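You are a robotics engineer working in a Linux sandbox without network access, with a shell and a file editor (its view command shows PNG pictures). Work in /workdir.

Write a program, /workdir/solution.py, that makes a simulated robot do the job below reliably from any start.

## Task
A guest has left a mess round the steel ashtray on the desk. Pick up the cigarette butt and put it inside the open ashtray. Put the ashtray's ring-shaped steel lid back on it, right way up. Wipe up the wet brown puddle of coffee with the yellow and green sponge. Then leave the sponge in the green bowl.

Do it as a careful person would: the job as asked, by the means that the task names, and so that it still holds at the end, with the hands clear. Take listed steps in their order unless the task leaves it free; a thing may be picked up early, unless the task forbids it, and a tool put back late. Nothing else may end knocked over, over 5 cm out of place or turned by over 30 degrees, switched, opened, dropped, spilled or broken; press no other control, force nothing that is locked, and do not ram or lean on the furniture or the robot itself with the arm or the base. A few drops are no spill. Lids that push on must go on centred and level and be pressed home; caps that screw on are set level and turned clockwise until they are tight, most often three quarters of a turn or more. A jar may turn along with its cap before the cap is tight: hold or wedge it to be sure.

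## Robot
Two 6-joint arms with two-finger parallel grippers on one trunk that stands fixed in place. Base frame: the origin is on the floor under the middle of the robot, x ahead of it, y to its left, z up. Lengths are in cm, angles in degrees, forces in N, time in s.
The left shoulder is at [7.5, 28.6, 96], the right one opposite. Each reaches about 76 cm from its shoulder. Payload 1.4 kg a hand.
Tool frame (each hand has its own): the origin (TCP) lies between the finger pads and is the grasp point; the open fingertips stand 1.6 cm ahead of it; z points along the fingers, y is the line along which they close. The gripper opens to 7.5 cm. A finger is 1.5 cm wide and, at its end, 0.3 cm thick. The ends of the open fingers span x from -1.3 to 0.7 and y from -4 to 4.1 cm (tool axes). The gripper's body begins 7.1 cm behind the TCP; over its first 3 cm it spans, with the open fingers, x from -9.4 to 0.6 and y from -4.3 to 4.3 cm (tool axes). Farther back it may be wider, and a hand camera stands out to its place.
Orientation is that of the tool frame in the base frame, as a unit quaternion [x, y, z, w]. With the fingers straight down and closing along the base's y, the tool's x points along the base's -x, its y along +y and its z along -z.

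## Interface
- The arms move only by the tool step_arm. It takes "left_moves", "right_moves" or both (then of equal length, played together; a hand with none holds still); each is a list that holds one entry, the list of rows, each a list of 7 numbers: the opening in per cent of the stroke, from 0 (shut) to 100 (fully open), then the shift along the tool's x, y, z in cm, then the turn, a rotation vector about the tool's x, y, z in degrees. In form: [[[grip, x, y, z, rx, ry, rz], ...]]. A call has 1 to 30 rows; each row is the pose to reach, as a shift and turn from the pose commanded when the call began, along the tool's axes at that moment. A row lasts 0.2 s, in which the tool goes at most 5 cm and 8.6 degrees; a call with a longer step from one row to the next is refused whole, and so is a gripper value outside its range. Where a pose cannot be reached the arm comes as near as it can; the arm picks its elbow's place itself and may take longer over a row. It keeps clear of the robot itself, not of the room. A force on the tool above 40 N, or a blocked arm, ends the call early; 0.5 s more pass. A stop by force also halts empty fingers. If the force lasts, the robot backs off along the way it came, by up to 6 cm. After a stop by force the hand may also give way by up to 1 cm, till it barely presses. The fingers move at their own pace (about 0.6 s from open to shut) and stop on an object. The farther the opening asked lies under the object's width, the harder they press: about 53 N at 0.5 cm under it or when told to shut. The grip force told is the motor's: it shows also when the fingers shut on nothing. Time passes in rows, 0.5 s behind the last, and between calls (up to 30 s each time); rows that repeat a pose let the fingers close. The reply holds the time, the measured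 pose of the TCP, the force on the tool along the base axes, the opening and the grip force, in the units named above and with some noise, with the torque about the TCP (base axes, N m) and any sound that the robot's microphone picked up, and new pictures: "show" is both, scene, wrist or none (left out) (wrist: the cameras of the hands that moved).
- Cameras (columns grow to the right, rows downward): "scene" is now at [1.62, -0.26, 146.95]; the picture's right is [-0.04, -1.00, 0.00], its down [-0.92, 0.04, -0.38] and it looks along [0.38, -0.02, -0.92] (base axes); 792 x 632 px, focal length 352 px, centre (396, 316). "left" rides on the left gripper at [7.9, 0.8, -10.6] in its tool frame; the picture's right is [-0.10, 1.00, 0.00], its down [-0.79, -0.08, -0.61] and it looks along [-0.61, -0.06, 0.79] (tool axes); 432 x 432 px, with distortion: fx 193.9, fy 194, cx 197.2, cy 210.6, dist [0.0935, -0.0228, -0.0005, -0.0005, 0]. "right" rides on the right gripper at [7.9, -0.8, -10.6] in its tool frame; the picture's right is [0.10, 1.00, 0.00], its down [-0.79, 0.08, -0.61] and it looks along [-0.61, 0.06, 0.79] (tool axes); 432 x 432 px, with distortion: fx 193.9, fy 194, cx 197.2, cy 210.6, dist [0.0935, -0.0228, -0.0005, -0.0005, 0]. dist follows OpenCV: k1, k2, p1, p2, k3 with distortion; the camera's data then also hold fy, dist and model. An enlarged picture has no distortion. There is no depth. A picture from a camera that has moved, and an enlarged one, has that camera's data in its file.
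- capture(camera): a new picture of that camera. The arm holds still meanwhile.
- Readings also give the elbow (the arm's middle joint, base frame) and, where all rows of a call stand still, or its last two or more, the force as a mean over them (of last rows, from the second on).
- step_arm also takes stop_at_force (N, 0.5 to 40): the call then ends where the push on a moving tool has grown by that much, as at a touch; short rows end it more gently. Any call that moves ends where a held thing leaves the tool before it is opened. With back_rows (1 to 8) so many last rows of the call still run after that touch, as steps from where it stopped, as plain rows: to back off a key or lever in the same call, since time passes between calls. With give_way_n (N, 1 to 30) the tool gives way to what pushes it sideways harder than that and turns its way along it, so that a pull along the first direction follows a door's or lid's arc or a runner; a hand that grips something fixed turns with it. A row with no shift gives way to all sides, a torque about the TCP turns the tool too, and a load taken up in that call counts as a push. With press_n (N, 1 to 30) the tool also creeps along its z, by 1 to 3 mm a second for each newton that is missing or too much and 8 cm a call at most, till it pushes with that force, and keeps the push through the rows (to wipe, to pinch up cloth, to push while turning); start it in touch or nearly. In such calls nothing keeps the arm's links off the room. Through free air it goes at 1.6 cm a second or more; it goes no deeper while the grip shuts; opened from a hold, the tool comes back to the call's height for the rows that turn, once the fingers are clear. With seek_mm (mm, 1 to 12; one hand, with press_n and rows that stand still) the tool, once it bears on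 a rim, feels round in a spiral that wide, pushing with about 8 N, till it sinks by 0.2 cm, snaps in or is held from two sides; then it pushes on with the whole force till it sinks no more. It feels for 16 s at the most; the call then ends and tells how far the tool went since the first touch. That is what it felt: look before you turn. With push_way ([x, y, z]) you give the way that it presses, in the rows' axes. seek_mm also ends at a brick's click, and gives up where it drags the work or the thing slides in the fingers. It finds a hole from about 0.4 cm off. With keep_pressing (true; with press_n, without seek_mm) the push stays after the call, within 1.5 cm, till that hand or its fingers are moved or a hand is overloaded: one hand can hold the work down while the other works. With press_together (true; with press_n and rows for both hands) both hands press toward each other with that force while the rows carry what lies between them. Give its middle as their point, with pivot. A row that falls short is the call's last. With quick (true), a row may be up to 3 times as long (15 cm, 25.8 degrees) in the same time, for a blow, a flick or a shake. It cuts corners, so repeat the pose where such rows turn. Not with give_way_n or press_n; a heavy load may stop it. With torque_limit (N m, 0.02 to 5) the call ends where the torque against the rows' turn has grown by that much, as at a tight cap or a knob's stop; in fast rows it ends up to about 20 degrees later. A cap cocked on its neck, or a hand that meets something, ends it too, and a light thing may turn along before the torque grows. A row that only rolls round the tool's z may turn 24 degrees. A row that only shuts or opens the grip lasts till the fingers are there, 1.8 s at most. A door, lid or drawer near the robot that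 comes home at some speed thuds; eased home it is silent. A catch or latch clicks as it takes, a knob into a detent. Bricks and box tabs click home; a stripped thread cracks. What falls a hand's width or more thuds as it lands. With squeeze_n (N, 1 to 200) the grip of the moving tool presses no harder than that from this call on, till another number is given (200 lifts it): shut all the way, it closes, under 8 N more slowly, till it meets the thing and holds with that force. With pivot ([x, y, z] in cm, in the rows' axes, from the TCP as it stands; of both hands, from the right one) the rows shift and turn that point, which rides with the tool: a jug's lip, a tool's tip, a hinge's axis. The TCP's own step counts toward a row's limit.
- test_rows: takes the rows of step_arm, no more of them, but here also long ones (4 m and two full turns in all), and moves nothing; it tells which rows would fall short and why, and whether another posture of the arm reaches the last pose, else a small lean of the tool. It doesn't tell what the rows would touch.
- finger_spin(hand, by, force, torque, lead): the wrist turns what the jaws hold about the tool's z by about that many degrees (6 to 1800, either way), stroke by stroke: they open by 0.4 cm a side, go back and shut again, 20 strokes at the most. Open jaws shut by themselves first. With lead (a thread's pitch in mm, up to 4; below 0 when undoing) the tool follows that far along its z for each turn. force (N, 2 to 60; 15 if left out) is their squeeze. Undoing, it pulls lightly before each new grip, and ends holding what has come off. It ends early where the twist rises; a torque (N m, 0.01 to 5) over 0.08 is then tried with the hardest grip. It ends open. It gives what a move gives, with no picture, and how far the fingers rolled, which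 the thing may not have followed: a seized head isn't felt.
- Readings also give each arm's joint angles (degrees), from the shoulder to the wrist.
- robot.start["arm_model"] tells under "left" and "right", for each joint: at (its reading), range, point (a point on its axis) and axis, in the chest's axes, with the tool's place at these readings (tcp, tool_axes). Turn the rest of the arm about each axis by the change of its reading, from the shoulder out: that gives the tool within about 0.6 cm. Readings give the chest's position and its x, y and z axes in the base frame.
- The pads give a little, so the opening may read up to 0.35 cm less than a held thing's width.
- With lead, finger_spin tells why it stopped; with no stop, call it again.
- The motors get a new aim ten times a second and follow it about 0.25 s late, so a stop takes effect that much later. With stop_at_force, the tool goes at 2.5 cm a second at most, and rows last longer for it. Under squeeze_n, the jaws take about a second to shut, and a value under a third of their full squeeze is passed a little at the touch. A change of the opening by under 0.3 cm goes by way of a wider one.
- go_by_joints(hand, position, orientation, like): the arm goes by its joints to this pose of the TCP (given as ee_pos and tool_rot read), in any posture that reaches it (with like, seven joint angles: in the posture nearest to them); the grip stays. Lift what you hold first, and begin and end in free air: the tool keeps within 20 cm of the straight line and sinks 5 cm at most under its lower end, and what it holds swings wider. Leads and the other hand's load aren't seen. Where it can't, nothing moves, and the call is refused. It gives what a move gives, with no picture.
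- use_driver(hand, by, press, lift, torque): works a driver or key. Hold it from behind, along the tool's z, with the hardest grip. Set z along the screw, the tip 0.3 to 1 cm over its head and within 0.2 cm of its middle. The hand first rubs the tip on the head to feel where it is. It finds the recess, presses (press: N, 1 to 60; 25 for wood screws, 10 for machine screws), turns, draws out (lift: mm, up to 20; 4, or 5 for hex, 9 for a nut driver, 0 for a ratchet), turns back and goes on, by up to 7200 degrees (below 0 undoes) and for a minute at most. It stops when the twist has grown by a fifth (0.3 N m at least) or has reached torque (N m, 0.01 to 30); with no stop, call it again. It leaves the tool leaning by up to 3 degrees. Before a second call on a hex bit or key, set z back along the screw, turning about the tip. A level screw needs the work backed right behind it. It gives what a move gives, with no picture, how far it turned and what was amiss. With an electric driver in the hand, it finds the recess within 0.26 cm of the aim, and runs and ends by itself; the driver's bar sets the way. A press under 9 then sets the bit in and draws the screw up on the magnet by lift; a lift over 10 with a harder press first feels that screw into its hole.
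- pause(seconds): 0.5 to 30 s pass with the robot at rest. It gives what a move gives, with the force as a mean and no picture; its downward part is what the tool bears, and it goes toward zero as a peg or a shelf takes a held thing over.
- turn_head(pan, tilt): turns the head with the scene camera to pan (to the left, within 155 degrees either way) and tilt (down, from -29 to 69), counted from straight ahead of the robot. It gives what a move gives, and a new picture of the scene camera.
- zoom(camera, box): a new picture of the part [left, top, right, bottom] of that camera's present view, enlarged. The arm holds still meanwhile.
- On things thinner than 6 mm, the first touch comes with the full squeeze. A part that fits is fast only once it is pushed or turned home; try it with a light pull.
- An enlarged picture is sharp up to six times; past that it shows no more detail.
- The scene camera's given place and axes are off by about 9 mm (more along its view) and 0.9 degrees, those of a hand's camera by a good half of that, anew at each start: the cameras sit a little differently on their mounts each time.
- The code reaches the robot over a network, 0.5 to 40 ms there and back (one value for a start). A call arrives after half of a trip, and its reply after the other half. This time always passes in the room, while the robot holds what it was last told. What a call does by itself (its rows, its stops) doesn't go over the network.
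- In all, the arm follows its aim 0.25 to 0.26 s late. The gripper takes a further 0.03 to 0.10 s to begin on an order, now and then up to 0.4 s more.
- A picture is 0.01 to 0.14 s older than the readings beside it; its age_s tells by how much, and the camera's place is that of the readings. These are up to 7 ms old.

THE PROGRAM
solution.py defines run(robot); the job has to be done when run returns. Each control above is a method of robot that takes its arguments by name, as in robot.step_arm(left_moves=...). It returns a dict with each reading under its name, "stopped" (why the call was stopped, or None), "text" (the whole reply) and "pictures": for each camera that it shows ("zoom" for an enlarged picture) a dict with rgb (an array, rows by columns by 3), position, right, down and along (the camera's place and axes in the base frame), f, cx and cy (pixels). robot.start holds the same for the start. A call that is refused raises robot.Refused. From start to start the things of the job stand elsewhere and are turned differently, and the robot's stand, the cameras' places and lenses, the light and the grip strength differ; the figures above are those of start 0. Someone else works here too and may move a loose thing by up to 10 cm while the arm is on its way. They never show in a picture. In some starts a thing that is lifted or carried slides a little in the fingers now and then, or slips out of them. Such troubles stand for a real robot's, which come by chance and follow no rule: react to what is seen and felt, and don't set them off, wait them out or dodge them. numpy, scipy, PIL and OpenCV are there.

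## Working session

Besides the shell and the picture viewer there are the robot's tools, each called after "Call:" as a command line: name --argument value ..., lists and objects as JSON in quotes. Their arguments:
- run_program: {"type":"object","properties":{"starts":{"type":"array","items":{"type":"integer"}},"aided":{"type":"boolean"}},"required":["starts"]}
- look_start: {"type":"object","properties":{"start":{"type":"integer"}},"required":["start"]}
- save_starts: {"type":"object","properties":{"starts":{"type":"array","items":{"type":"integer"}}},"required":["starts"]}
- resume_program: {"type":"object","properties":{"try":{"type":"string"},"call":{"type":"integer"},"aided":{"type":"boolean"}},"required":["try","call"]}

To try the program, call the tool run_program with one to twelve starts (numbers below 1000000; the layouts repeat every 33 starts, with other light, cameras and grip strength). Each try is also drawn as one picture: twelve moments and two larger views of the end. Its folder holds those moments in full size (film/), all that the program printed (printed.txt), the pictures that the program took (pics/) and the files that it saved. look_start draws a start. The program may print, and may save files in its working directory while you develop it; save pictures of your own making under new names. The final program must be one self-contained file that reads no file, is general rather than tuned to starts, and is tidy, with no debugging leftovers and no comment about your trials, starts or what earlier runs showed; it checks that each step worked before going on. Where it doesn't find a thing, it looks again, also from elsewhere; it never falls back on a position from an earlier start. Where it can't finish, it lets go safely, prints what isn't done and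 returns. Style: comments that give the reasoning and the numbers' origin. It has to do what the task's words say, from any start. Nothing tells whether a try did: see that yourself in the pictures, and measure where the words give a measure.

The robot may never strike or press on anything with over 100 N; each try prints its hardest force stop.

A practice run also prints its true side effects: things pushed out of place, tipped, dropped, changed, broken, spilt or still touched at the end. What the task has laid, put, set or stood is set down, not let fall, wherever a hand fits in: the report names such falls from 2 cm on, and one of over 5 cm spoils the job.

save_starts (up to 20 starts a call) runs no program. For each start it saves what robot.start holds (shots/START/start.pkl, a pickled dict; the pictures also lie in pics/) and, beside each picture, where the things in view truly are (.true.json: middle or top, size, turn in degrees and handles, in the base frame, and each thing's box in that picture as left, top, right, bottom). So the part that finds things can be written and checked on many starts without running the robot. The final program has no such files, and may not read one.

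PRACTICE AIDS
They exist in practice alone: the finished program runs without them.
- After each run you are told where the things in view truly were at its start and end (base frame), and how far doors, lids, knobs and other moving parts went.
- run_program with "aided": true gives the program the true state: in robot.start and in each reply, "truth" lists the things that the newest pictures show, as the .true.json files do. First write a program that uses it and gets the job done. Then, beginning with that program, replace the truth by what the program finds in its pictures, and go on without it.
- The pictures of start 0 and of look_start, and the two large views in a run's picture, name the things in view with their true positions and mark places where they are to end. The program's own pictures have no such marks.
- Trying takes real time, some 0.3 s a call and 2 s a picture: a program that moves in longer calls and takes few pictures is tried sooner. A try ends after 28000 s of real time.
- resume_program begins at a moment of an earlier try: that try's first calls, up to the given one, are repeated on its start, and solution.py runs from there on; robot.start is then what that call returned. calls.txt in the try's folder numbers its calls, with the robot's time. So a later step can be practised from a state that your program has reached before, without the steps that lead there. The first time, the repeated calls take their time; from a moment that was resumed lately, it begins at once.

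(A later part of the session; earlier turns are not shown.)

```bash
cd /workdir/dev; ls; wc -l p*.py log.py; cat build.sh; cat p1_arm.py
```

```text
a.png
b.png
b1.pkl
b2.pkl
base.py
bench.py
bench2.py
bench3.py
build.sh
e1.py
e2.py
e3.py
e4.py
e5.py
e6.py
ed.py
fit0.py
fit1.py
g.sh
ik.py
kin0.py
lay.py
lib.py
lids.py
log.py
m0.png
m12.png
m18.png
m6.png
mk_res.py
mont.py
moves.py
offs.py
old1
p1_arm.py
p2_vis.py
p3_hand.py
p4_job.py
prof.py
summ.py
t1.py
t2.py
t3.py
t4.py
t5.py
tips.py
v.py
x_grip.py
x_lid.py
x_res.py
zs.py
  229 p1_arm.py
  474 p2_vis.py
  171 p3_hand.py
  539 p4_job.py
   39 prof.py
   38 log.py
 1490 total
cd /workdir/dev; cat p1_arm.py p2_vis.py p3_hand.py p4_job.py $1 log.py > ../solution.py; python3 -m py_compile ../solution.py
from contextlib import suppress
from itertools import product

import cv2
import numpy as np
from scipy import ndimage
from scipy.optimize import least_squares
from scipy.spatial.transform import Rotation

UP = np.array([0.0, 0.0, 1.0])


class Trouble(Exception):
    """A step did not work; the hand withdraws and the desk is looked at anew."""


def turn(vector):
    """Rotation matrix of a rotation vector in degrees."""
    return Rotation.from_rotvec(vector, degrees=True).as_matrix()


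def turn_of(matrix):
    return Rotation.from_matrix(matrix).as_rotvec(degrees=True)


def heading(yaw):
    return turn(yaw * UP)[:, 0]


def yaw_of(vector):
    return np.degrees(np.arctan2(vector[1], vector[0]))


def wrap(angle, period=360.0):
    return (angle + period / 2) % period - period / 2


def norm(vector):
    return np.linalg.norm(vector, axis=-1)


def at_height(point, z):
    return np.array([point[0], point[1], z])


def tool_axes(yaw, lean):
    """Fingers down, then leaned to point towards yaw; they close along a level line."""
    return turn(yaw * UP) @ turn([0, -lean, 0]) @ np.diag([-1.0, 1.0, -1.0])


def levelling(normal):
    """The least rotation that makes this direction point up."""
    axis = np.cross(normal, UP)
    return turn(axis / max(norm(axis), 1e-9) * np.degrees(np.arctan2(norm(axis), normal[2])))


# ---------------------------------------------------------------- the arms

STROKE = 7.5
# Link lengths, read from robot.start["arm_model"] with the joints set square.
SHOULDER_OUT, UPPER_ARM, FOREARM, FOREARM_KINK = 2.0, 26.4, 25.224, 13.76
WRIST_LINK, HAND_LENGTH, HAND_OFFSET = 7.4, 16.63, 4.4
# Joint friction leaves each joint behind its command by at least about this (degrees).
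JOINT_LAG = np.array([0.1, 0.5, 0.45, 0.35, 0.2, 0.15])
# Joint errors under these move the fingers by less than 0.5 mm and are left alone.
JOINT_SLACK = np.array([0.04, 0.06, 0.08, 0.12, 0.15, 0.4])


class Arm:
    """One arm. Poses are (TCP, axes), with the axes corrected by the sag that the camera saw."""

    def __init__(self, robot, name):
        self.robot, self.name = robot, name
        self.side = 1 if name == "left" else -1
        model = robot.start["arm_model"][name]
        self.base = at_height(model["point"][0], 0) + np.round(robot.start["chest position"], 1)
        self.reading = robot.start
        self.command = self.read_pose()
        self.opening = STROKE
        self.sag = np.eye(3)

    def read_pose(self):
        return (np.array(self.reading[self.name + "_ee_pos"]),
                Rotation.from_quat(self.reading[self.name + "_tool_rot"]).as_matrix())

    @property
    def position(self):
        return self.read_pose()[0]

    @property
    def axes(self):
        position, axes = self.read_pose()
        return self.sag_at(position) @ axes

    @property
    def width(self):
        return self.reading[self.name + "_width"]

    @property
    def has_hold(self):
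        return self.width > 0.3 and self.reading[self.name + "_finger_force"] > 1.5

    @property
    def force(self):
        return np.array(self.reading.get(self.name + "_mean force") or self.reading[self.name + "_force"])

    def azimuth(self, point):
        return yaw_of(point - self.base)

    def sag_at(self, point):
        """The sag comes from the joints, so it swings round with the arm's plane."""
        swing = turn(self.azimuth(point) * UP)
        return swing @ self.sag @ swing.T

    def joints(self, position, axes):
        """Inverse kinematics: swing, shoulder, elbow, wrist pitch, wrist yaw, roll (degrees)."""
        wrist = position - axes @ [HAND_OFFSET, 0, HAND_LENGTH] - self.base
        swing = yaw_of(wrist)
        x, _, z = (turn(-swing * UP) @ axes).T
        lean = np.arctan2(z[0], -z[2])
        out = norm(wrist[:2]) - WRIST_LINK * np.sin(lean) - SHOULDER_OUT
        up = wrist[2] + WRIST_LINK * np.cos(lean)
        cosine = (out ** 2 + up ** 2 - UPPER_ARM ** 2 - FOREARM ** 2) / (2 * UPPER_ARM * FOREARM)
        bend = np.arccos(np.clip(cosine, -1, 0.93))    # a straighter arm misreads its forces, so it falls short instead
        shoulder = np.arctan2(out, up) - np.arctan2(FOREARM * np.sin(bend), UPPER_ARM + FOREARM * np.cos(bend))
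        unrolled = np.array([-np.cos(lean), 0, -np.sin(lean)])
        roll = np.arctan2(np.cross(unrolled, x) @ z, unrolled @ x)
        shoulder, bend, lean, sideways, roll = np.degrees([shoulder, bend, lean, np.arcsin(z[1]), roll])
        elbow = bend + FOREARM_KINK
        return np.array([swing, shoulder, elbow, 180 - shoulder - elbow - lean, sideways, roll])

    def pose_of(self, joints):
        """Forward kinematics, the inverse of joints()."""
        swing, shoulder, elbow, pitch, sideways, roll = joints
        plane = turn(swing * UP)
        link = tool_axes(swing, 180 - shoulder - elbow - pitch)
        axes = link @ turn([-sideways, 0, 0]) @ turn(roll * UP)
        reach = (UPPER_ARM * turn([0, shoulder, 0]) @ UP
                 + FOREARM * turn([0, shoulder + elbow - FOREARM_KINK, 0]) @ UP + [SHOULDER_OUT, 0, 0])
        return self.base + plane @ reach + WRIST_LINK * link[:, 2] + axes @ [HAND_OFFSET, 0, HAND_LENGTH], axes

    def joints_for(self, position, axes):
        return self.joints(position, self.sag_at(position).T @ axes)

    def strain(self, position, axes):
        """0 for an easy pose, about 1 for an awkward one, infinite beyond the joints' ranges.

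        A nearly straight elbow wanders by centimetres, so it counts long before its stop.
        """
        _, _, elbow, pitch, sideways, roll = self.joints_for(position, axes)
        if not 39 < elbow < 160 or abs(pitch) > 84 or abs(sideways) > 60 or abs(roll) > 112:
            return np.inf
        return (max(0, 60 - elbow) / 15) ** 2 + (max(0, abs(roll) - 90) / 15) ** 2 + (max(0, abs(pitch) - 72) / 8) ** 2

    def play(self, path, rest=2, **options):
        """Sends joint commands as rows, and keeps track of the pose that the rows count from."""
        poses, before = [], self.joints(*self.command)
        for joints in path:
            (p, a), (q, b) = self.pose_of(before), self.pose_of(joints)
            count = int(max(norm(q - p) / 4.2, norm(turn_of(a.T @ b)) / 7.5)) + 1    # a row's limits
            poses += [self.pose_of(before + (joints - before) * (i + 1) / count) for i in range(count)]
            before = joints
        poses += (poses[-1:] or [self.command]) * rest
        grip = np.clip(100 * self.opening / STROKE, 0, 100)
        while poses:
            origin, frame = self.command
            part, poses = poses[:30], poses[30:]
            rows = [np.r_[grip, frame.T @ (p - origin), turn_of(frame.T @ a)].tolist() for p, a in part]
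            self.reading = self.robot.step_arm(**{self.name + "_moves": [rows]}, **options)
            self.command, why = part[-1], self.reading["stopped"] or ""
            if why or "out of reach" in self.reading["text"]:
                note('STOP', self.reading['text'].splitlines()[-1][:90], self.width, self.reading[self.name + "_finger_force"], self.force)
                self.command = self.read_pose()
                if not ("left the tool" in why and self.opening > 0 and self.has_hold):
                    raise Trouble(why or f"the {self.name} arm fell short")
                # A soft thing that gives way is taken for lost; the rest of the path is still good.
                poses = part[np.argmin([norm(p - self.position) for p, _ in part]) + 1:] + poses

    def grip(self, opening, squeeze=None):
        self.opening = opening
        self.play([], rest=3 if squeeze is None else 8, **({} if squeeze is None else {"squeeze_n": squeeze}))

    def line(self, start, here, position, axes, pace):
        """Joint commands along a straight line, eased at its ends, each joint led by its lag."""
        there = self.joints_for(position, axes)
        frames = [self.pose_of(here + (there - here) * s)[1] for s in np.linspace(0, 1, 9)]
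        angle = 8 * max(norm(turn_of(a.T @ b)) for a, b in zip(frames, frames[1:]))
        count = int(1.3 * max(norm(position - start) / pace, angle / 6.5)) + 1
        even = np.arange(1, count + 1) / count
        path, before = [], here
        for s in even - 0.3 * np.sin(2 * np.pi * even) / (2 * np.pi):
            joints = self.joints(start + (position - start) * s, self.pose_of(here + (there - here) * s)[1])
            path.append(joints + np.clip(count * (joints - before), -JOINT_LAG, JOINT_LAG))
            before = joints
        return path

    def move(self, position, axes=None, pace=3.0):
        """Goes straight there, at most pace cm a row."""
        axes = self.axes if axes is None else axes
        self.play(self.line(self.position, self.joints(*self.read_pose()), position, axes, pace))

    def settle(self, position, axes, within=0.15):
        """Small corrections: each joint that is off gets the lead that it needs to break loose."""
        goal = self.joints_for(position, axes)
        for _ in range(8):
            if norm((position - self.position) * [1, 1, 0.5]) < within and norm(turn_of(axes @ self.axes.T)) < 1.2:
                break
            here, command = self.joints(*self.read_pose()), self.joints(*self.command)
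            way = np.sign(goal - here)
            led = goal + way * np.maximum(way * (command - here), 0.7 * JOINT_LAG)
            self.play([np.where(abs(goal - here) > JOINT_SLACK, led, command)])

    def lower(self, position, axes, force=4.2, step=0.3):
        """Sinks in small steps over this place, down to its height at most; True if it met something.

        Sinking freely, friction reads as up to 3.5 N upward, and a joint may stick for a step or
        two. So a touch is a greater force together with a stall.
        """
        aim = self.position[2]
        heights = [aim]
        lead = np.clip(self.joints_for(position, axes) - self.joints_for(position + 3 * UP, axes), -JOINT_LAG, JOINT_LAG)
        while heights[-1] > position[2] and aim > position[2] - 3:
            aim -= step
            self.play([self.joints_for(at_height(position, aim), axes) + lead])
            heights.append(self.position[2])
            note('   lower', aim, self.position - at_height(position, 0), self.force)
            if self.force[2] > force + 4 or (self.force[2] > force and heights[-3:][0] - heights[-1] < 0.75 * step and len(heights) > 2):
                return True
        return heights[-1] > position[2]
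```

```bash
cd /workdir/dev; cat p2_vis.py
```

```text
# ---------------------------------------------------------------- the things' shapes
# Measured in enlarged pictures: (radius, height above the foot) in cm.

class Round:
    """A turned thing. An edge is (profile, outer, reach): where the profile's outer or inner
    contour shows, up to so many degrees round from the side that faces the camera."""

    def __init__(self, radius, height, edges):
        self.radius, self.height, self.edges = radius, height, edges
        self.body = np.array([radius * heading(a) + z * UP for a in range(0, 360, 15) for z in (0, height)])

    def outline(self, eye):
        """Points and tangents of the edges seen from the eye, in the thing's own frame."""
        points, tangents = [], []
        for profile, outer, reach in self.edges:
            angles = np.arange(-177.5, 180, 5)
            angles = np.radians(angles[abs(angles) <= reach])
            profile = np.array(profile)
            slope = (profile[:, 0] - norm(eye[:2]) * np.cos(angles)[:, None]) / np.maximum(eye[2] - profile[:, 1], 0.1)
            r, z = profile[np.argmax(slope if outer else -slope, axis=1)].T
            angles += np.arctan2(eye[1], eye[0])
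            points.append(np.c_[r * np.cos(angles), r * np.sin(angles), z])
            tangents.append(np.c_[-np.sin(angles), np.cos(angles), 0 * z])
        return np.vstack(points), np.vstack(tangents)


class Block:
    """The sponge: a block with rounded corners, long along x. Its outline is that of the green layer."""

    def __init__(self, length, width, height, corner, layer):
        self.length, self.width, self.height, self.layer = length, width, height, layer
        core = np.array([length / 2 - corner, width / 2 - corner, 0])
        self.radius = norm(core) + corner
        rim = [(core * np.sign(heading(a)), heading(a)) for a in range(15, 360, 30)]
        for s in np.linspace(-1, 1, 16):
            rim += [(core * [s, side, 0], np.array([0, side, 0])) for side in (-1, 1)]
            rim += [(core * [side, s, 0], np.array([side, 0, 0])) for side in (-1, 1)]
        self.normals = np.array([n for _, n in rim])
        self.rim = np.array([p for p, _ in rim]) + corner * self.normals
        self.body = np.vstack([self.rim[::2], self.rim[::2] + height * UP])

    def outline(self, eye):
        facing = ((eye - self.rim) * self.normals).sum(axis=1) > 0
        return self.rim + np.outer(self.height - self.layer * facing, UP), np.cross(UP, self.normals)


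LID = Round(5.05, 1.5, [([(5.05, 0.02), (4.96, 0.9), (4.0, 1.42)], True, 180),
                        ([(4.09, 1.39)], True, 130),
                        ([(4.34, 1.0)], True, 80),
                        ([(2.13, 1.53), (2.09, 1.18), (1.96, 0.84)], False, 180)])
ASHTRAY = Round(4.65, 3.4, [([(4.54, 3.4)], True, 180),
                            ([(3.2, 0.05), (3.82, 0.46), (4.4, 0.91), (4.6, 1.21), (4.68, 1.97)], True, 85)])
BOWL = Round(5.75, 7.0, [([(5.74, 6.98)], True, 180),
                         ([(5.36, 6.96)], True, 180),
                         ([(3.2, 0.05), (4.2, 0.62), (4.76, 1.22), (5.48, 3.67), (5.74, 6.82)], True, 85)])
SPONGE = Block(9.4, 6.3, 3.3, 0.8, 0.6)
BUTT = Round(1.6, 0.7, [])
PUDDLE = Round(6.0, 0.0, [])


class Thing:
    """A shape at a place: the middle of its foot, and its axes."""

    def __init__(self, shape, foot, axes=np.eye(3), score=0.0):
        self.shape, self.foot, self.axes, self.score = shape, np.array(foot, float), axes, score

    @property
    def tilt(self):
        return np.degrees(np.arccos(min(1, self.axes[2, 2])))

    @property
    def yaw(self):
        return yaw_of(self.axes[:, 0])

    @property
    def body(self):
        return self.foot + self.shape.body @ self.axes.T

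    @property
    def crown(self):
        """The middle of its top, which pictures fix better than its foot."""
        return self.foot + self.shape.height * self.axes[:, 2]

    @property
    def top(self):
        return self.body[:, 2].max()

    def moved(self, shift, axes=np.eye(3)):
        """The thing turned about the origin, then shifted: takes it out of a frame at that pose."""
        return Thing(self.shape, shift + axes @ self.foot, axes @ self.axes, self.score)

    def relative_to(self, position, axes):
        return self.moved(-axes.T @ position, axes.T)


def apart(thing, other):
    return norm((thing.foot - other.foot)[:2])


# ---------------------------------------------------------------- pictures

class View:
    """An enlarged (so undistorted) picture with its camera."""

    def __init__(self, picture, origin, axes, white):
        self.rgb, self.origin, self.axes, self.white = picture["rgb"], origin, axes, white
        self.matrix = np.array([[picture["f"], 0, picture["cx"]], [0, picture["f"], picture["cy"]], [0, 0, 1]]) @ axes.T
        self.hidden = np.zeros(self.rgb.shape[:2], np.uint8)

    def pixels(self, points):
        image = (points - self.origin) @ self.matrix.T
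        return image[..., :2] / np.maximum(image[..., 2:], 0.5)

    def rays(self, pixels):
        return np.c_[pixels, np.ones(len(pixels))] @ np.linalg.inv(self.matrix).T

    def on_plane(self, pixels, z):
        rays = self.rays(pixels)
        return self.origin + rays * (z - self.origin[2]) / np.minimum(rays[:, 2:], -1e-3)

    def sample(self, image, points):
        """The image's values where these points show; 0 outside the picture."""
        return ndimage.map_coordinates(image, self.pixels(points).T[::-1], order=0)

    def hide(self, points):
        """Leaves out what lies behind this convex body."""
        cv2.fillConvexPoly(self.hidden, cv2.convexHull(self.pixels(points).round().astype(np.int32)), 1)

    def colours(self):
        """Log red, and log red/green and green/blue against the desk's: free of light and cast."""
        red, green, blue = np.log(cv2.GaussianBlur(self.rgb.astype(np.float32), (0, 0), 0.8) + 4).transpose(2, 0, 1)
        return red, red - green - self.white[0], green - blue - self.white[1]

    def balance(self, points):
        """Takes the desk's colour from these points, most of which must show bare desk."""
        seen = self.sample(1 - self.hidden, points) > 0
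        self.white += [np.median(self.sample(c, points[seen])) for c in self.colours()[1:]]

    def edges(self, shape):
        """Thin, sharp edges as vectors at twice their angle, so that either contrast counts alike.

        Steel mirrors the room and the arm casts shadows, but such slopes are broad: they are taken off.
        """
        if shape is SPONGE:
            image, faint = cv2.GaussianBlur(np.clip(self.colours()[1], -0.45, -0.05), (0, 0), 1.0), 0.015
        else:
            image, faint = cv2.GaussianBlur(np.log(self.rgb.mean(axis=2) + 15), (0, 0), 1.0), 0.008
        gx, gy = (cv2.Sobel(image.astype(np.float32), cv2.CV_32F, i, 1 - i) / 8 for i in (1, 0))
        slope = np.hypot(gx, gy) + 1e-9
        nx, ny = gx / slope, gy / slope
        v, u = np.indices(slope.shape, dtype=np.float32)

        def beside(d):
            return sum(cv2.remap(g, u + d * nx, v + d * ny, cv2.INTER_LINEAR) * n for g, n in ((gx, nx), (gy, ny)))

        sharp = np.maximum(slope - np.maximum(beside(3) + beside(-3), 0) / 2, 0)
        sharp *= (slope >= beside(1)) & (slope >= beside(-1)) & (cv2.dilate(self.hidden, np.ones((7, 7))) == 0)
        weight = sharp ** 2 / (sharp ** 2 + faint ** 2)
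        return np.dstack([weight * (nx * nx - ny * ny), weight * 2 * nx * ny])


def smoothed(edges, blur):
    """Blurred so that a full edge still counts 1 on its crest, and a bundle of reflections no more."""
    field = cv2.GaussianBlur(edges, (0, 0), blur) * np.float32(2.5 * blur)
    return field / np.maximum(norm(field), 1)[..., None]


def doubled(normals):
    x, y = np.moveaxis(normals / norm(normals)[..., None], -1, 0)
    return np.stack([x * x - y * y, 2 * x * y], axis=-1)


def outline_normals(view, points, tangents):
    along = view.pixels(points + 0.05 * tangents) - view.pixels(points)
    return along[..., ::-1] * [1, -1] / np.maximum(norm(along), 1e-9)[..., None]


def fit(view, guess, across, depth, tilt, seed):
    """The pose near the guess at which the thing's outline lies best on the picture's edges.

    across and depth (cm, to the line of sight) and tilt (degrees) tell how unsure the guess is.
    Many random poses are improved side by side on ever less blurred edges. The score is the
    share of the visible outline that lies on an edge.
    """
    edges, random = view.edges(guess.shape), np.random.default_rng(seed)
    sight = levelling((view.origin - guess.foot) / norm(view.origin - guess.foot))
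    spread = np.array([across, across, depth, tilt, tilt, max(tilt, 3) if guess.shape is SPONGE else 0.01])

    def posed(x):
        return Thing(guess.shape, guess.foot + x[:3] @ sight, guess.axes @ turn(x[3:]))

    def pixels(poses):
        matrices = (view.matrix @ guess.axes @ turn(poses[:, 3:])).astype(np.float32)
        shifts = ((guess.foot + poses[:, :3] @ sight - view.origin) @ view.matrix.T).astype(np.float32)
        image = (matrices.reshape(-1, 3) @ points.T.astype(np.float32)).reshape(len(poses), 3, -1) + shifts[:, :, None]
        return image[:, 0] / image[:, 2], image[:, 1] / image[:, 2]

    def scores(poses):
        match = cv2.remap(field, *pixels(poses), cv2.INTER_LINEAR).reshape(len(poses), -1) @ doubled(normals).ravel()
        return match / visible - 0.004 * ((poses / spread) ** 2).sum(axis=1)

    poses, best = random.normal(size=(20000, 6)) * spread, np.zeros(6)
    for blur, keep in ((4, 200), (2.5, 80), (1.6, 25), (1.1, 6), (1.1, 3)):
        thing = posed(best)
        points, tangents = guess.shape.outline(thing.axes.T @ (view.origin - thing.foot))
        placed = thing.foot + points @ thing.axes.T
        normals = outline_normals(view, placed, tangents @ thing.axes.T)
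        visible = max(view.sample(1 - view.hidden, placed).sum(), len(points) / 3)
        # Steps are scaled so that each moves the outline by about the blur, whichever way it goes.
        nudged = np.stack(pixels(best + 0.05 * np.r_[np.zeros((1, 6)), np.eye(6)]), axis=-1)
        effect = ((nudged[1:] - nudged[0]) * normals).sum(axis=-1) / 0.05
        scale = np.linalg.cholesky(np.linalg.inv(effect @ effect.T / len(points) / blur ** 2 + np.diag(spread ** -2.0)))
        field = smoothed(edges, blur)
        poses = poses[np.argsort(-scores(poses))[:keep]]
        for step in (0.8, 0.6, 0.5, 0.4, 0.3, 0.2, 0.15):
            trials = poses[:, None] + step * random.normal(size=(keep, 2400 // keep, 6)) @ scale.T
            trials[:, 0] = poses
            marks = scores(trials.reshape(-1, 6)).reshape(keep, -1)
            poses = trials[np.arange(keep), marks.argmax(axis=1)]
        best = poses[marks.max(axis=1).argmax()]
    thing = posed(best)
    thing.score = marks.max()
    return thing


def likely_places(view, shape, grid):
    """The three places of the grid where an upright round thing's outline matches best."""
    field, marks = smoothed(view.edges(shape), 1.3), np.zeros(grid.shape[:2])
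    for rows in np.array_split(np.arange(grid.shape[0]), 4):
        for columns in np.array_split(np.arange(grid.shape[1]), 8):
            feet = grid[np.ix_(rows, columns)].reshape(-1, 3)
            points, tangents = shape.outline(view.origin - feet.mean(axis=0))
            ways = doubled(outline_normals(view, feet.mean(axis=0) + points, tangents))
            found = cv2.remap(field, view.pixels(feet[:, None] + points).astype(np.float32), None, cv2.INTER_LINEAR)
            marks[np.ix_(rows, columns)] = (found * ways).sum(axis=2).mean(axis=1).reshape(len(rows), -1)
    peaks = np.argwhere(marks == ndimage.maximum_filter(marks, 25))
    return sorted((Thing(shape, grid[i, j], score=marks[i, j]) for i, j in peaks), key=lambda t: -t.score)[:3]


class Patch:
    """A connected part of a mask, laid on a level plane."""

    def __init__(self, view, mask, z):
        self.mask = mask
        contour = cv2.findContours(mask.astype(np.uint8), cv2.RETR_EXTERNAL, cv2.CHAIN_APPROX_NONE)[0][0][:, 0]
        self.border = view.on_plane(contour, z)
        flat = self.border[:, :2].astype(np.float32)
        self.area = cv2.contourArea(flat)
        middle, sides, angle = cv2.minAreaRect(flat)
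        self.middle, self.length, self.width = at_height(middle, z), max(sides), min(sides)
        self.yaw = angle + (90 if sides[1] > sides[0] else 0)


def patches(view, mask, z, least=12):
    count, labels, stats, _ = cv2.connectedComponentsWithStats((mask & (view.hidden == 0)).astype(np.uint8))
    return [Patch(view, labels == i, z) for i in range(1, count) if stats[i, cv2.CC_STAT_AREA] >= least]


# Colours as (log red/green, log green/blue) against the desk: the butt's filter (0.35, 0.7) and as
# bright as the desk, coffee (0.5, 0.8) and half as bright, the sponge's green (-0.6, 0.4) and yellow
# (0.1, 0.8), the bowl (-0.2, 0.05). The limits below lie about halfway between them.

def find_butts(view, desk, shade=0.25):
    """Butts lying on a plane at that height, the likeliest first: an orange filter with a white end.

    shade is the log of how much darker than the desk a shadow may make them.
    """
    red, warm, yellow = view.colours()
    z, found = desk + BUTT.height / 2, []
    orange = patches(view, (warm > 0.2) & (yellow > 0.35) & (red > np.log(40) - shade), z)
    for puddle in [patch for patch in orange if patch.area > 6]:    # in the coffee, it stands out by being brighter
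        orange += patches(view, ndimage.binary_erosion(puddle.mask) & (red > np.median(red[puddle.mask]) + 0.35), z)
    for patch in orange:
        if not (0.9 < patch.length < 3.6 and 0.25 < patch.width < 1.6):
            continue
        around = patch.middle + 2.5 * np.array([heading(a) for a in range(0, 360, 10)])
        lit = view.sample(red * (view.hidden == 0), around)
        brightness = np.percentile(red[patch.mask], 70) - np.median(lit[lit > 0]) if lit.any() else 0
        blue = red - warm - yellow
        ends = [view.sample(blue, patch.middle + np.outer(np.linspace(1.1, 1.7, 7), heading(patch.yaw + a))).max()
                for a in (0, 180)]
        yaw = patch.yaw + 180 * np.argmax(ends)
        note('   butt?', patch.middle, patch.length, patch.width, brightness, np.array(ends), np.median(warm[patch.mask]), np.median(yellow[patch.mask]))
        if brightness > -shade:
            score = min(brightness, 0) + min(np.ptp(ends), 0.3) - 0.3 * abs(patch.length - 2)
            # The filter is 2 cm of the 3.2, so the middle lies a little towards the white end.
            found.append(Thing(BUTT, at_height(patch.middle + 0.3 * heading(yaw), desk), turn(yaw * UP), score))
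    return sorted(found, key=lambda t: -t.score)


def find_sponges(view, desk):
    """Rough places of a sponge whose foot is at that height, from its green top."""
    _, warm, yellow = view.colours()
    green = ndimage.binary_opening((warm < -0.33) & (yellow > 0.18), iterations=2)
    found = sorted(patches(view, green, desk + SPONGE.height - SPONGE.layer / 2), key=lambda p: -p.area)
    return [Thing(SPONGE, at_height(p.middle, desk), turn(p.yaw * UP), p.area) for p in found if 8 < p.area < 120]


def find_puddles(view, desk):
    """Wet coffee, the largest patch first. It is dark, while a dry stain is only a little darker than the desk."""
    red, warm, yellow = view.colours()
    found = []
    for patch in patches(view, (warm > 0.13) & (yellow > 0.15), desk):
        around = ndimage.binary_dilation(patch.mask, iterations=8) & ~patch.mask
        darkness = np.median(red[around]) - np.median(red[patch.mask])
        if 4 < patch.area < 300:
            note('   puddle?', patch.middle, patch.area, darkness, np.median(warm[patch.mask]))
        if 4 < patch.area < 300 and darkness > 0.3 and np.median(warm[patch.mask]) > 0.3:
            found.append(patch)
    return sorted(found, key=lambda patch: -patch.area)


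class Camera:
    """A camera, whose given place can be corrected."""

    def __init__(self, robot, name):
        self.robot, self.name = robot, name
        self.whole = robot.start["pictures"][name]
        self.white = np.zeros(2, np.float32)
        self.shift = np.zeros(3)    # where it sees a thing, less where the head's camera does

    @staticmethod
    def given_pose(picture):
        axes = np.array([picture[key] for key in ("right", "down", "along")]).T
        return np.array(picture["position"]), Rotation.from_matrix(axes).as_matrix()

    def enlarge(self, points, origin, axes):
        """A picture of the part of the view from this pose that holds the points."""
        pixels = View(self.whole, origin, axes, self.white).pixels(points)
        size = np.array(self.whole["rgb"].shape[1::-1])
        low, high = np.clip(pixels.min(axis=0), 0, size), np.clip(pixels.max(axis=0), 0, size)
        half = size * np.clip(((high - low) / size).max(), 1 / 6, 1) / 2
        middle = np.clip((low + high) / 2, half, size - half)
        box = np.r_[middle - half, middle + half].round().astype(int).tolist()
        return self.robot.zoom(camera=self.name, box=box)["pictures"]["zoom"]

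    def measure(self, guess, across, depth, tilt, behind=()):
        """The thing near the guess, from a close-up; None if it is not there."""
        view = self.look(surroundings(guess.body, 0.5 + 2 * across))
        for thing in behind:
            view.hide(thing.body)
        if guess.shape is BUTT:
            found = find_butts(view, guess.foot[2], self.shade)
        elif guess.shape is PUDDLE:
            found = [Thing(PUDDLE, patch.middle) for patch in find_puddles(view, guess.foot[2])]
        else:    # a wide search may end on a reflection, so it is made twice
            best = max((fit(view, guess, across, depth, tilt, seed) for seed in range(1 + (across > 1))), key=lambda t: t.score)
            show(view, best, guess, (across, depth, tilt))
            return best if best.score > self.least_score else None
        return next((thing for thing in found if apart(thing, guess) < 1 + 3 * across), None)

    def slid_to(self, thing, z, upright=True):
        """The thing with its foot at a known height, its top staying on the same line of sight."""
        axes = levelling(thing.axes[:, 2]) @ thing.axes if upright else thing.axes
        rise, ray = thing.shape.height * axes[:, 2], thing.crown - self.origin
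        crown = self.origin + ray * (z + rise[2] - self.origin[2]) / ray[2]
        return Thing(thing.shape, crown - rise, axes, thing.score)


def surroundings(points, margin):
    return (np.atleast_2d(points)[:, None] + margin * np.r_[np.eye(3), -np.eye(3)]).reshape(-1, 3)


class HeadCamera(Camera):
    least_score, shade = 0.45, 0.3

    def __init__(self, robot):
        super().__init__(robot, "scene")
        self.advance = 0.0    # how far along its view it truly lies from its given place

    def point(self, pan, tilt):
        self.whole = self.robot.turn_head(pan=pan, tilt=tilt)["pictures"]["scene"]

    def pose(self, picture):
        origin, axes = self.given_pose(picture)
        return origin + self.advance * axes[:, 2], axes

    @property
    def origin(self):
        return self.pose(self.whole)[0]

    def look(self, points):
        picture = self.enlarge(points, *self.pose(self.whole))
        return View(picture, *self.pose(picture), self.white)


# In the tool's frame, with y counted outward from the pad: the point of a finger that shows as
# its tip to the hand's camera, and bodies that enclose the finger's point and its root.
FINGER_TIP = np.array([0.45, 0.18, 1.6])
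FINGER_POINT = np.array([[0.55, -0.05, 1.7], [0.55, 0.45, 1.7], [-0.5, -0.05, 1.7], [0.7, 0.95, -0.6],
                         [0.7, -0.05, -7.1], [-5.5, -0.05, -7.1]])
FINGER_ROOT = np.array([[0.7, 0.95, -0.6], [0.7, 3.0, -5.0], [0.7, 3.0, -7.1], [0.7, 0, -7.1], [-5.5, 0, -7.1]])
PALM = np.array([[x, y, z] for x in (-9.4, -4.4, 0.6) for y in (-5.5, 0, 5.5) for z in (-7.1, -10)])


def finger(points, width, side):
    return (points + [0, width / 2, 0]) * [1, side, 1]


class HandCamera(Camera):
    """Sees things in its arm's own frame: where the readings would have to be to meet them."""
    least_score, shade = 0.38, 1.2

    def __init__(self, robot, arm):
        super().__init__(robot, arm.name)
        self.arm = arm
        (position, axes), (origin, sight) = arm.read_pose(), self.given_pose(self.whole)
        self.given_mount = self.mount = (axes.T @ (origin - position), axes.T @ sight)
        self.calibrated = False
        self.tips_seen = {}    # by opening and side

    @property
    def origin(self):
        return self.arm.position + self.arm.axes @ self.mount[0]

    def look(self, points):
        position, axes = self.arm.position, self.arm.axes
        picture = self.enlarge(points, self.origin, axes @ self.mount[1])
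        view = View(picture, self.origin, axes @ self.mount[1], self.white)
        if self.calibrated:
            for part in [finger(p, self.arm.width, side) for p in (FINGER_POINT, FINGER_ROOT) for side in (-1, 1)] + [PALM]:
                view.hide(position + part @ axes.T)
        return view

    def sight_tips(self):
        """Notes each fingertip (tool frame) that shows clearly, with the ray to it (camera frame)."""
        position, axes = self.arm.position, self.arm.axes
        tips = np.array([finger(FINGER_TIP, self.arm.width, side) for side in (-1, 1)])
        view = self.look(surroundings(position + tips @ axes.T, 2.4))
        grey = cv2.GaussianBlur(view.rgb.mean(axis=2), (0, 0), 0.7)
        scale = norm(np.subtract(*view.pixels(position + tips @ axes.T))) / norm(tips[0] - tips[1])
        for tip, (u, v) in zip(tips, view.pixels(position + tips @ axes.T).astype(int)):
            reach = int(1.7 * scale)
            left, top = max(u - reach, 0), max(v - reach, 0)
            window = grey[top:v + reach, left:u + reach]
            dark, light = np.percentile(window, 2), np.median(window[:reach])
            labels, _ = ndimage.label(ndimage.binary_opening(window < dark + 0.4 * (light - dark), np.ones((5, 5))))
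            if light < 2 * dark or not labels[-1].any():
                continue
            rows, columns = np.nonzero(labels == np.bincount(labels[-1][labels[-1] > 0]).argmax())
            end, point = rows < rows.min() + 0.15 * scale, rows < rows.min() + 0.5 * scale
            note('   tip', rows.min(), point.sum() / scale ** 2, dark, light)
            # The last 0.5 cm of a finger cover about 0.2 square cm; more or less is something behind it.
            if rows.min() > 0 and 0.14 < point.sum() / scale ** 2 < 0.3:
                ray = view.axes.T @ view.rays([[left + columns[end].mean(), top + rows.min() - 0.5]])[0]
                self.tips_seen[self.arm.opening, tip[1] > 0] = tip, ray
        return view

    def calibrate(self, desk):
        """Finds where the camera sits, from the fingertips at two openings against the desk."""
        for opening in (STROKE, 4.0):
            self.arm.grip(opening)
            view = self.sight_tips()
        if len(self.tips_seen) < 3:    # two fix its place, a third checks them
            return
        tips, rays = np.array(list(self.tips_seen.values())).transpose(1, 0, 2)
        self.tips_seen = {}

        def mount(x):
            return self.given_mount[0] + x[:3], self.given_mount[1] @ turn(x[3:])

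        def misfit(x):
            origin, axes = mount(x)
            seen = (tips - origin) @ axes
            # A tip is seen to about 0.002 rad; the mount is off by about 0.5 cm and 0.5 degrees.
            return np.r_[(seen[:, :2] / seen[:, 2:] - rays[:, :2]).ravel() / 0.002, x / 0.5]

        result = least_squares(misfit, np.zeros(6))
        note('mount', self.name, result.x, result.fun[:-6])
        if abs(result.fun).max() < 4:
            self.mount, self.calibrated = mount(result.x), True
            view.balance(view.on_plane(np.mgrid[10:430:10, 10:170:10].reshape(2, -1).T, desk))
```

```bash
cd /workdir/dev; cat p3_hand.py
```

```text
# ---------------------------------------------------------------- a hand at work

DESK = 75.0    # a standard desk's height; each hand corrects it for itself by sight and touch
CAMERA_BODY = np.array([[8.7 + x, y, -11.6 + z] for x in (-4, -1.4, 1.4) for y in (-2.2, 2.2) for z in (-1.4, 1.4)])
TIPS = FINGER_TIP * [1, 0, 1]    # midway between the fingers' lowest corners


def gaps(points, things, hollow=None):
    """How near the points come to each of the things, taken as upright cylinders; one shape may be hollow."""
    found = [np.inf]
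    for thing in things:
        outside = norm((points - thing.foot)[:, :2]) - thing.shape.radius
        found.append(np.maximum(abs(outside) if thing.shape is hollow else outside, points[:, 2] - thing.top).min())
    return np.array(found)


class Hand(Arm):
    """An arm with its camera and what it holds. Things that it is given are in the head camera's frame."""

    def __init__(self, robot, name):
        super().__init__(robot, name)
        self.camera = HandCamera(robot, self)
        self.load = None              # the held thing, in the tool's frame
        self.gape = STROKE            # the opening with which the fingers went round it
        self.doubted = np.zeros(3)    # a shift of the camera's that has been seen only once
        self.parked = False

    @property
    def held(self):
        return self.load.moved(self.position, self.axes)

    @property
    def tips(self):
        return self.position + self.axes @ TIPS

    def parts(self, opening):
        """Points on the outside of the hand and its load, in the tool's frame."""
        steps = np.linspace(0, 1, 6)[:, None, None]
        plate = (FINGER_TIP + steps * (np.r_[FINGER_POINT, FINGER_ROOT] - FINGER_TIP)).reshape(-1, 3)
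        between = np.linspace(finger(FINGER_TIP, opening, -1), finger(FINGER_TIP, opening, 1), 9)
        return np.vstack([finger(plate, opening, -1), finger(plate, opening, 1), between, PALM, CAMERA_BODY]
                         + ([self.load.body] if self.load else []))

    def cost(self, position, axes, opening, things, hollow=None):
        """How awkward a pose is for the arm, and how near it brings the hand to the things."""
        strain = self.strain(position, axes)
        if strain == np.inf:
            return strain
        room = np.r_[gaps(position + self.parts(opening) @ axes.T, things, hollow),
                     (position + CAMERA_BODY @ axes.T)[:, 2].min() - DESK]
        return strain + (np.maximum(0, 2 - room) ** 2).sum()

    def play(self, path, rest=2, **options):
        super().play(path, rest, **options)
        if self.load and not self.has_hold:
            raise Trouble("the held thing slipped out")

    def travel(self, position, axes, things, pace=2.5):
        """Goes there, or stays above it, just high enough for the hand and its load to clear the things."""
        self.parked = False
        start, here, there = self.position, self.joints(*self.read_pose()), self.joints_for(position, axes)
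        parts, heights = self.parts(max(self.width, self.opening)), []
        for s in np.linspace(0, 1, 20):
            place = at_height(start + s * (position - start), 0)
            points = place + parts @ (self.sag_at(place) @ self.pose_of(here + s * (there - here))[1]).T - self.camera.shift
            floor = np.full(len(points), DESK)
            for thing in things:
                over = norm((points - thing.foot)[:, :2]) < thing.shape.radius + 2.5
                floor[over] = np.maximum(floor[over], thing.top)
            heights.append((floor + 1.8 - points[:, 2]).max())
        if start[2] < max(heights):
            self.move(at_height(start, max(heights)), pace=1.5)
        self.move(at_height(position, max(*heights, position[2])), axes, pace)
        if max(heights[-1], position[2]) < max(heights) - 0.3:
            self.move(at_height(position, max(heights[-1], position[2])), axes, pace=1.5)

    def free_spots(self, things):
        """Places on this hand's side of the desk, those with most room for the hand first."""
        def room(spot):
            return min(10, gaps(spot - np.outer([0, 6, 12], heading(self.azimuth(spot))), things).min())

        return sorted((np.array([x, self.side * y, DESK]) for y in (38, 45, 31, 24, 17) for x in (49, 55)), key=room, reverse=True)

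    def park(self, things):
        """Gets out of the head camera's sight: beside the trunk, or with a load, low over the desk's side."""
        if self.load:
            spot = self.free_spots(things)[0]
            self.travel(*self.carrying(spot + self.camera.shift + 3 * UP, self.azimuth(spot)), things)
        elif not self.parked:
            yaw = 35 if self.side > 0 else -20
            if self.position[2] < DESK + 12:
                self.move(at_height(self.position, DESK + 13), pace=1.5)
            self.move(at_height(self.base + 18 * heading(yaw), DESK + 23), tool_axes(yaw, 0), pace=4)
            self.parked = True

    def put_down(self, things):
        self.park(things)
        self.lower(at_height(self.position, DESK), self.axes)
        self.release()

    def recover(self):
        """After a mishap: keeps a load that it still has, else opens."""
        self.reading = self.robot.pause(seconds=1)
        if not (self.load and self.has_hold):
            self.release()

    def calibrate(self, things):
        """Holds the fingers over bare desk to find the camera's place."""
        for spot in self.free_spots(things)[:5]:
            if self.camera.calibrated:
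                return
            yaw = self.azimuth(spot)
            self.travel(spot - 10 * heading(yaw) + 13 * UP, tool_axes(yaw, 10), things)
            self.camera.calibrate(DESK)
        if not self.camera.calibrated:
            raise Trouble(f"the {self.name} camera does not see its fingertips")

    def approach(self, position, axes, opening, things):
        """Comes to a place over a thing, ready to look at it and to take it."""
        self.calibrate(things)
        self.opening = self.gape = opening
        self.travel(position + self.camera.shift, axes, things)

    def sight(self, thing, unsure, level=False):
        """Measures a thing at rest, and learns from it how far the arm's frame is off; with level, also its sag."""
        for unsure in (unsure, unsure + 0.8):
            found = self.camera.measure(thing.moved(self.camera.shift), unsure, unsure, 1.2 + 1.5 * unsure,
                                        [self.held] if self.load else [])
            if found:
                break
        else:
            raise Trouble("a thing is no longer where it was seen")
        fix = levelling(thing.axes[:, 2]).T @ levelling(found.axes[:, 2]) if level else np.eye(3)
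        found, swing = found.moved(self.position - fix @ self.position, fix), turn(self.azimuth(self.position) * UP)
        shift, sag = found.crown - thing.crown, swing.T @ fix @ swing @ self.sag
        note('sight', found.foot, 'shift', shift, 'sag', turn_of(sag))
        # The shift changes by up to 2 cm across the desk. More means that the thing has been moved,
        # unless it comes out the same after the head has looked anew.
        if min(norm(shift - self.camera.shift), 2 * norm(shift - self.doubted)) > 2.5 or norm(turn_of(sag)) > 10:
            self.doubted = shift
            raise Trouble("a thing seems to have been moved")
        self.camera.shift, self.sag = shift, sag
        return found

    def take(self, thing, opening, squeeze, least, most):
        """Shuts the fingers on the thing, which must then hold them so far apart."""
        self.grip(opening, squeeze)
        note('take', self.width, self.position, self.force)
        if not (self.has_hold and least < self.width < most):
            raise Trouble("the fingers did not get hold")
        self.load = thing.relative_to(self.position, self.axes)

    def release(self):
        self.load, self.opening = None, self.gape
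        self.play([], rest=6)

    def check_load(self):
        """Measures how the held thing sits in the fingers now."""
        found = self.camera.measure(self.held, 0.5, 0.5, 4)
        if found is None:
            raise Trouble("the held thing has shifted")
        self.load = found.relative_to(self.position, self.axes)
        note('load', self.load.foot, self.load.axes[:, 2], self.width)

    def carrying(self, foot, yaw, pitch=0):
        """The pose that holds the load with its foot here, level or pitched up, the hand heading this way."""
        axes = levelling(self.held.axes[:, 2]) @ self.axes
        axes = turn(yaw * UP) @ turn([0, -pitch, 0]) @ turn((90 - yaw_of(axes[:, 1])) * UP) @ axes
        return foot - axes @ self.load.foot, axes
```

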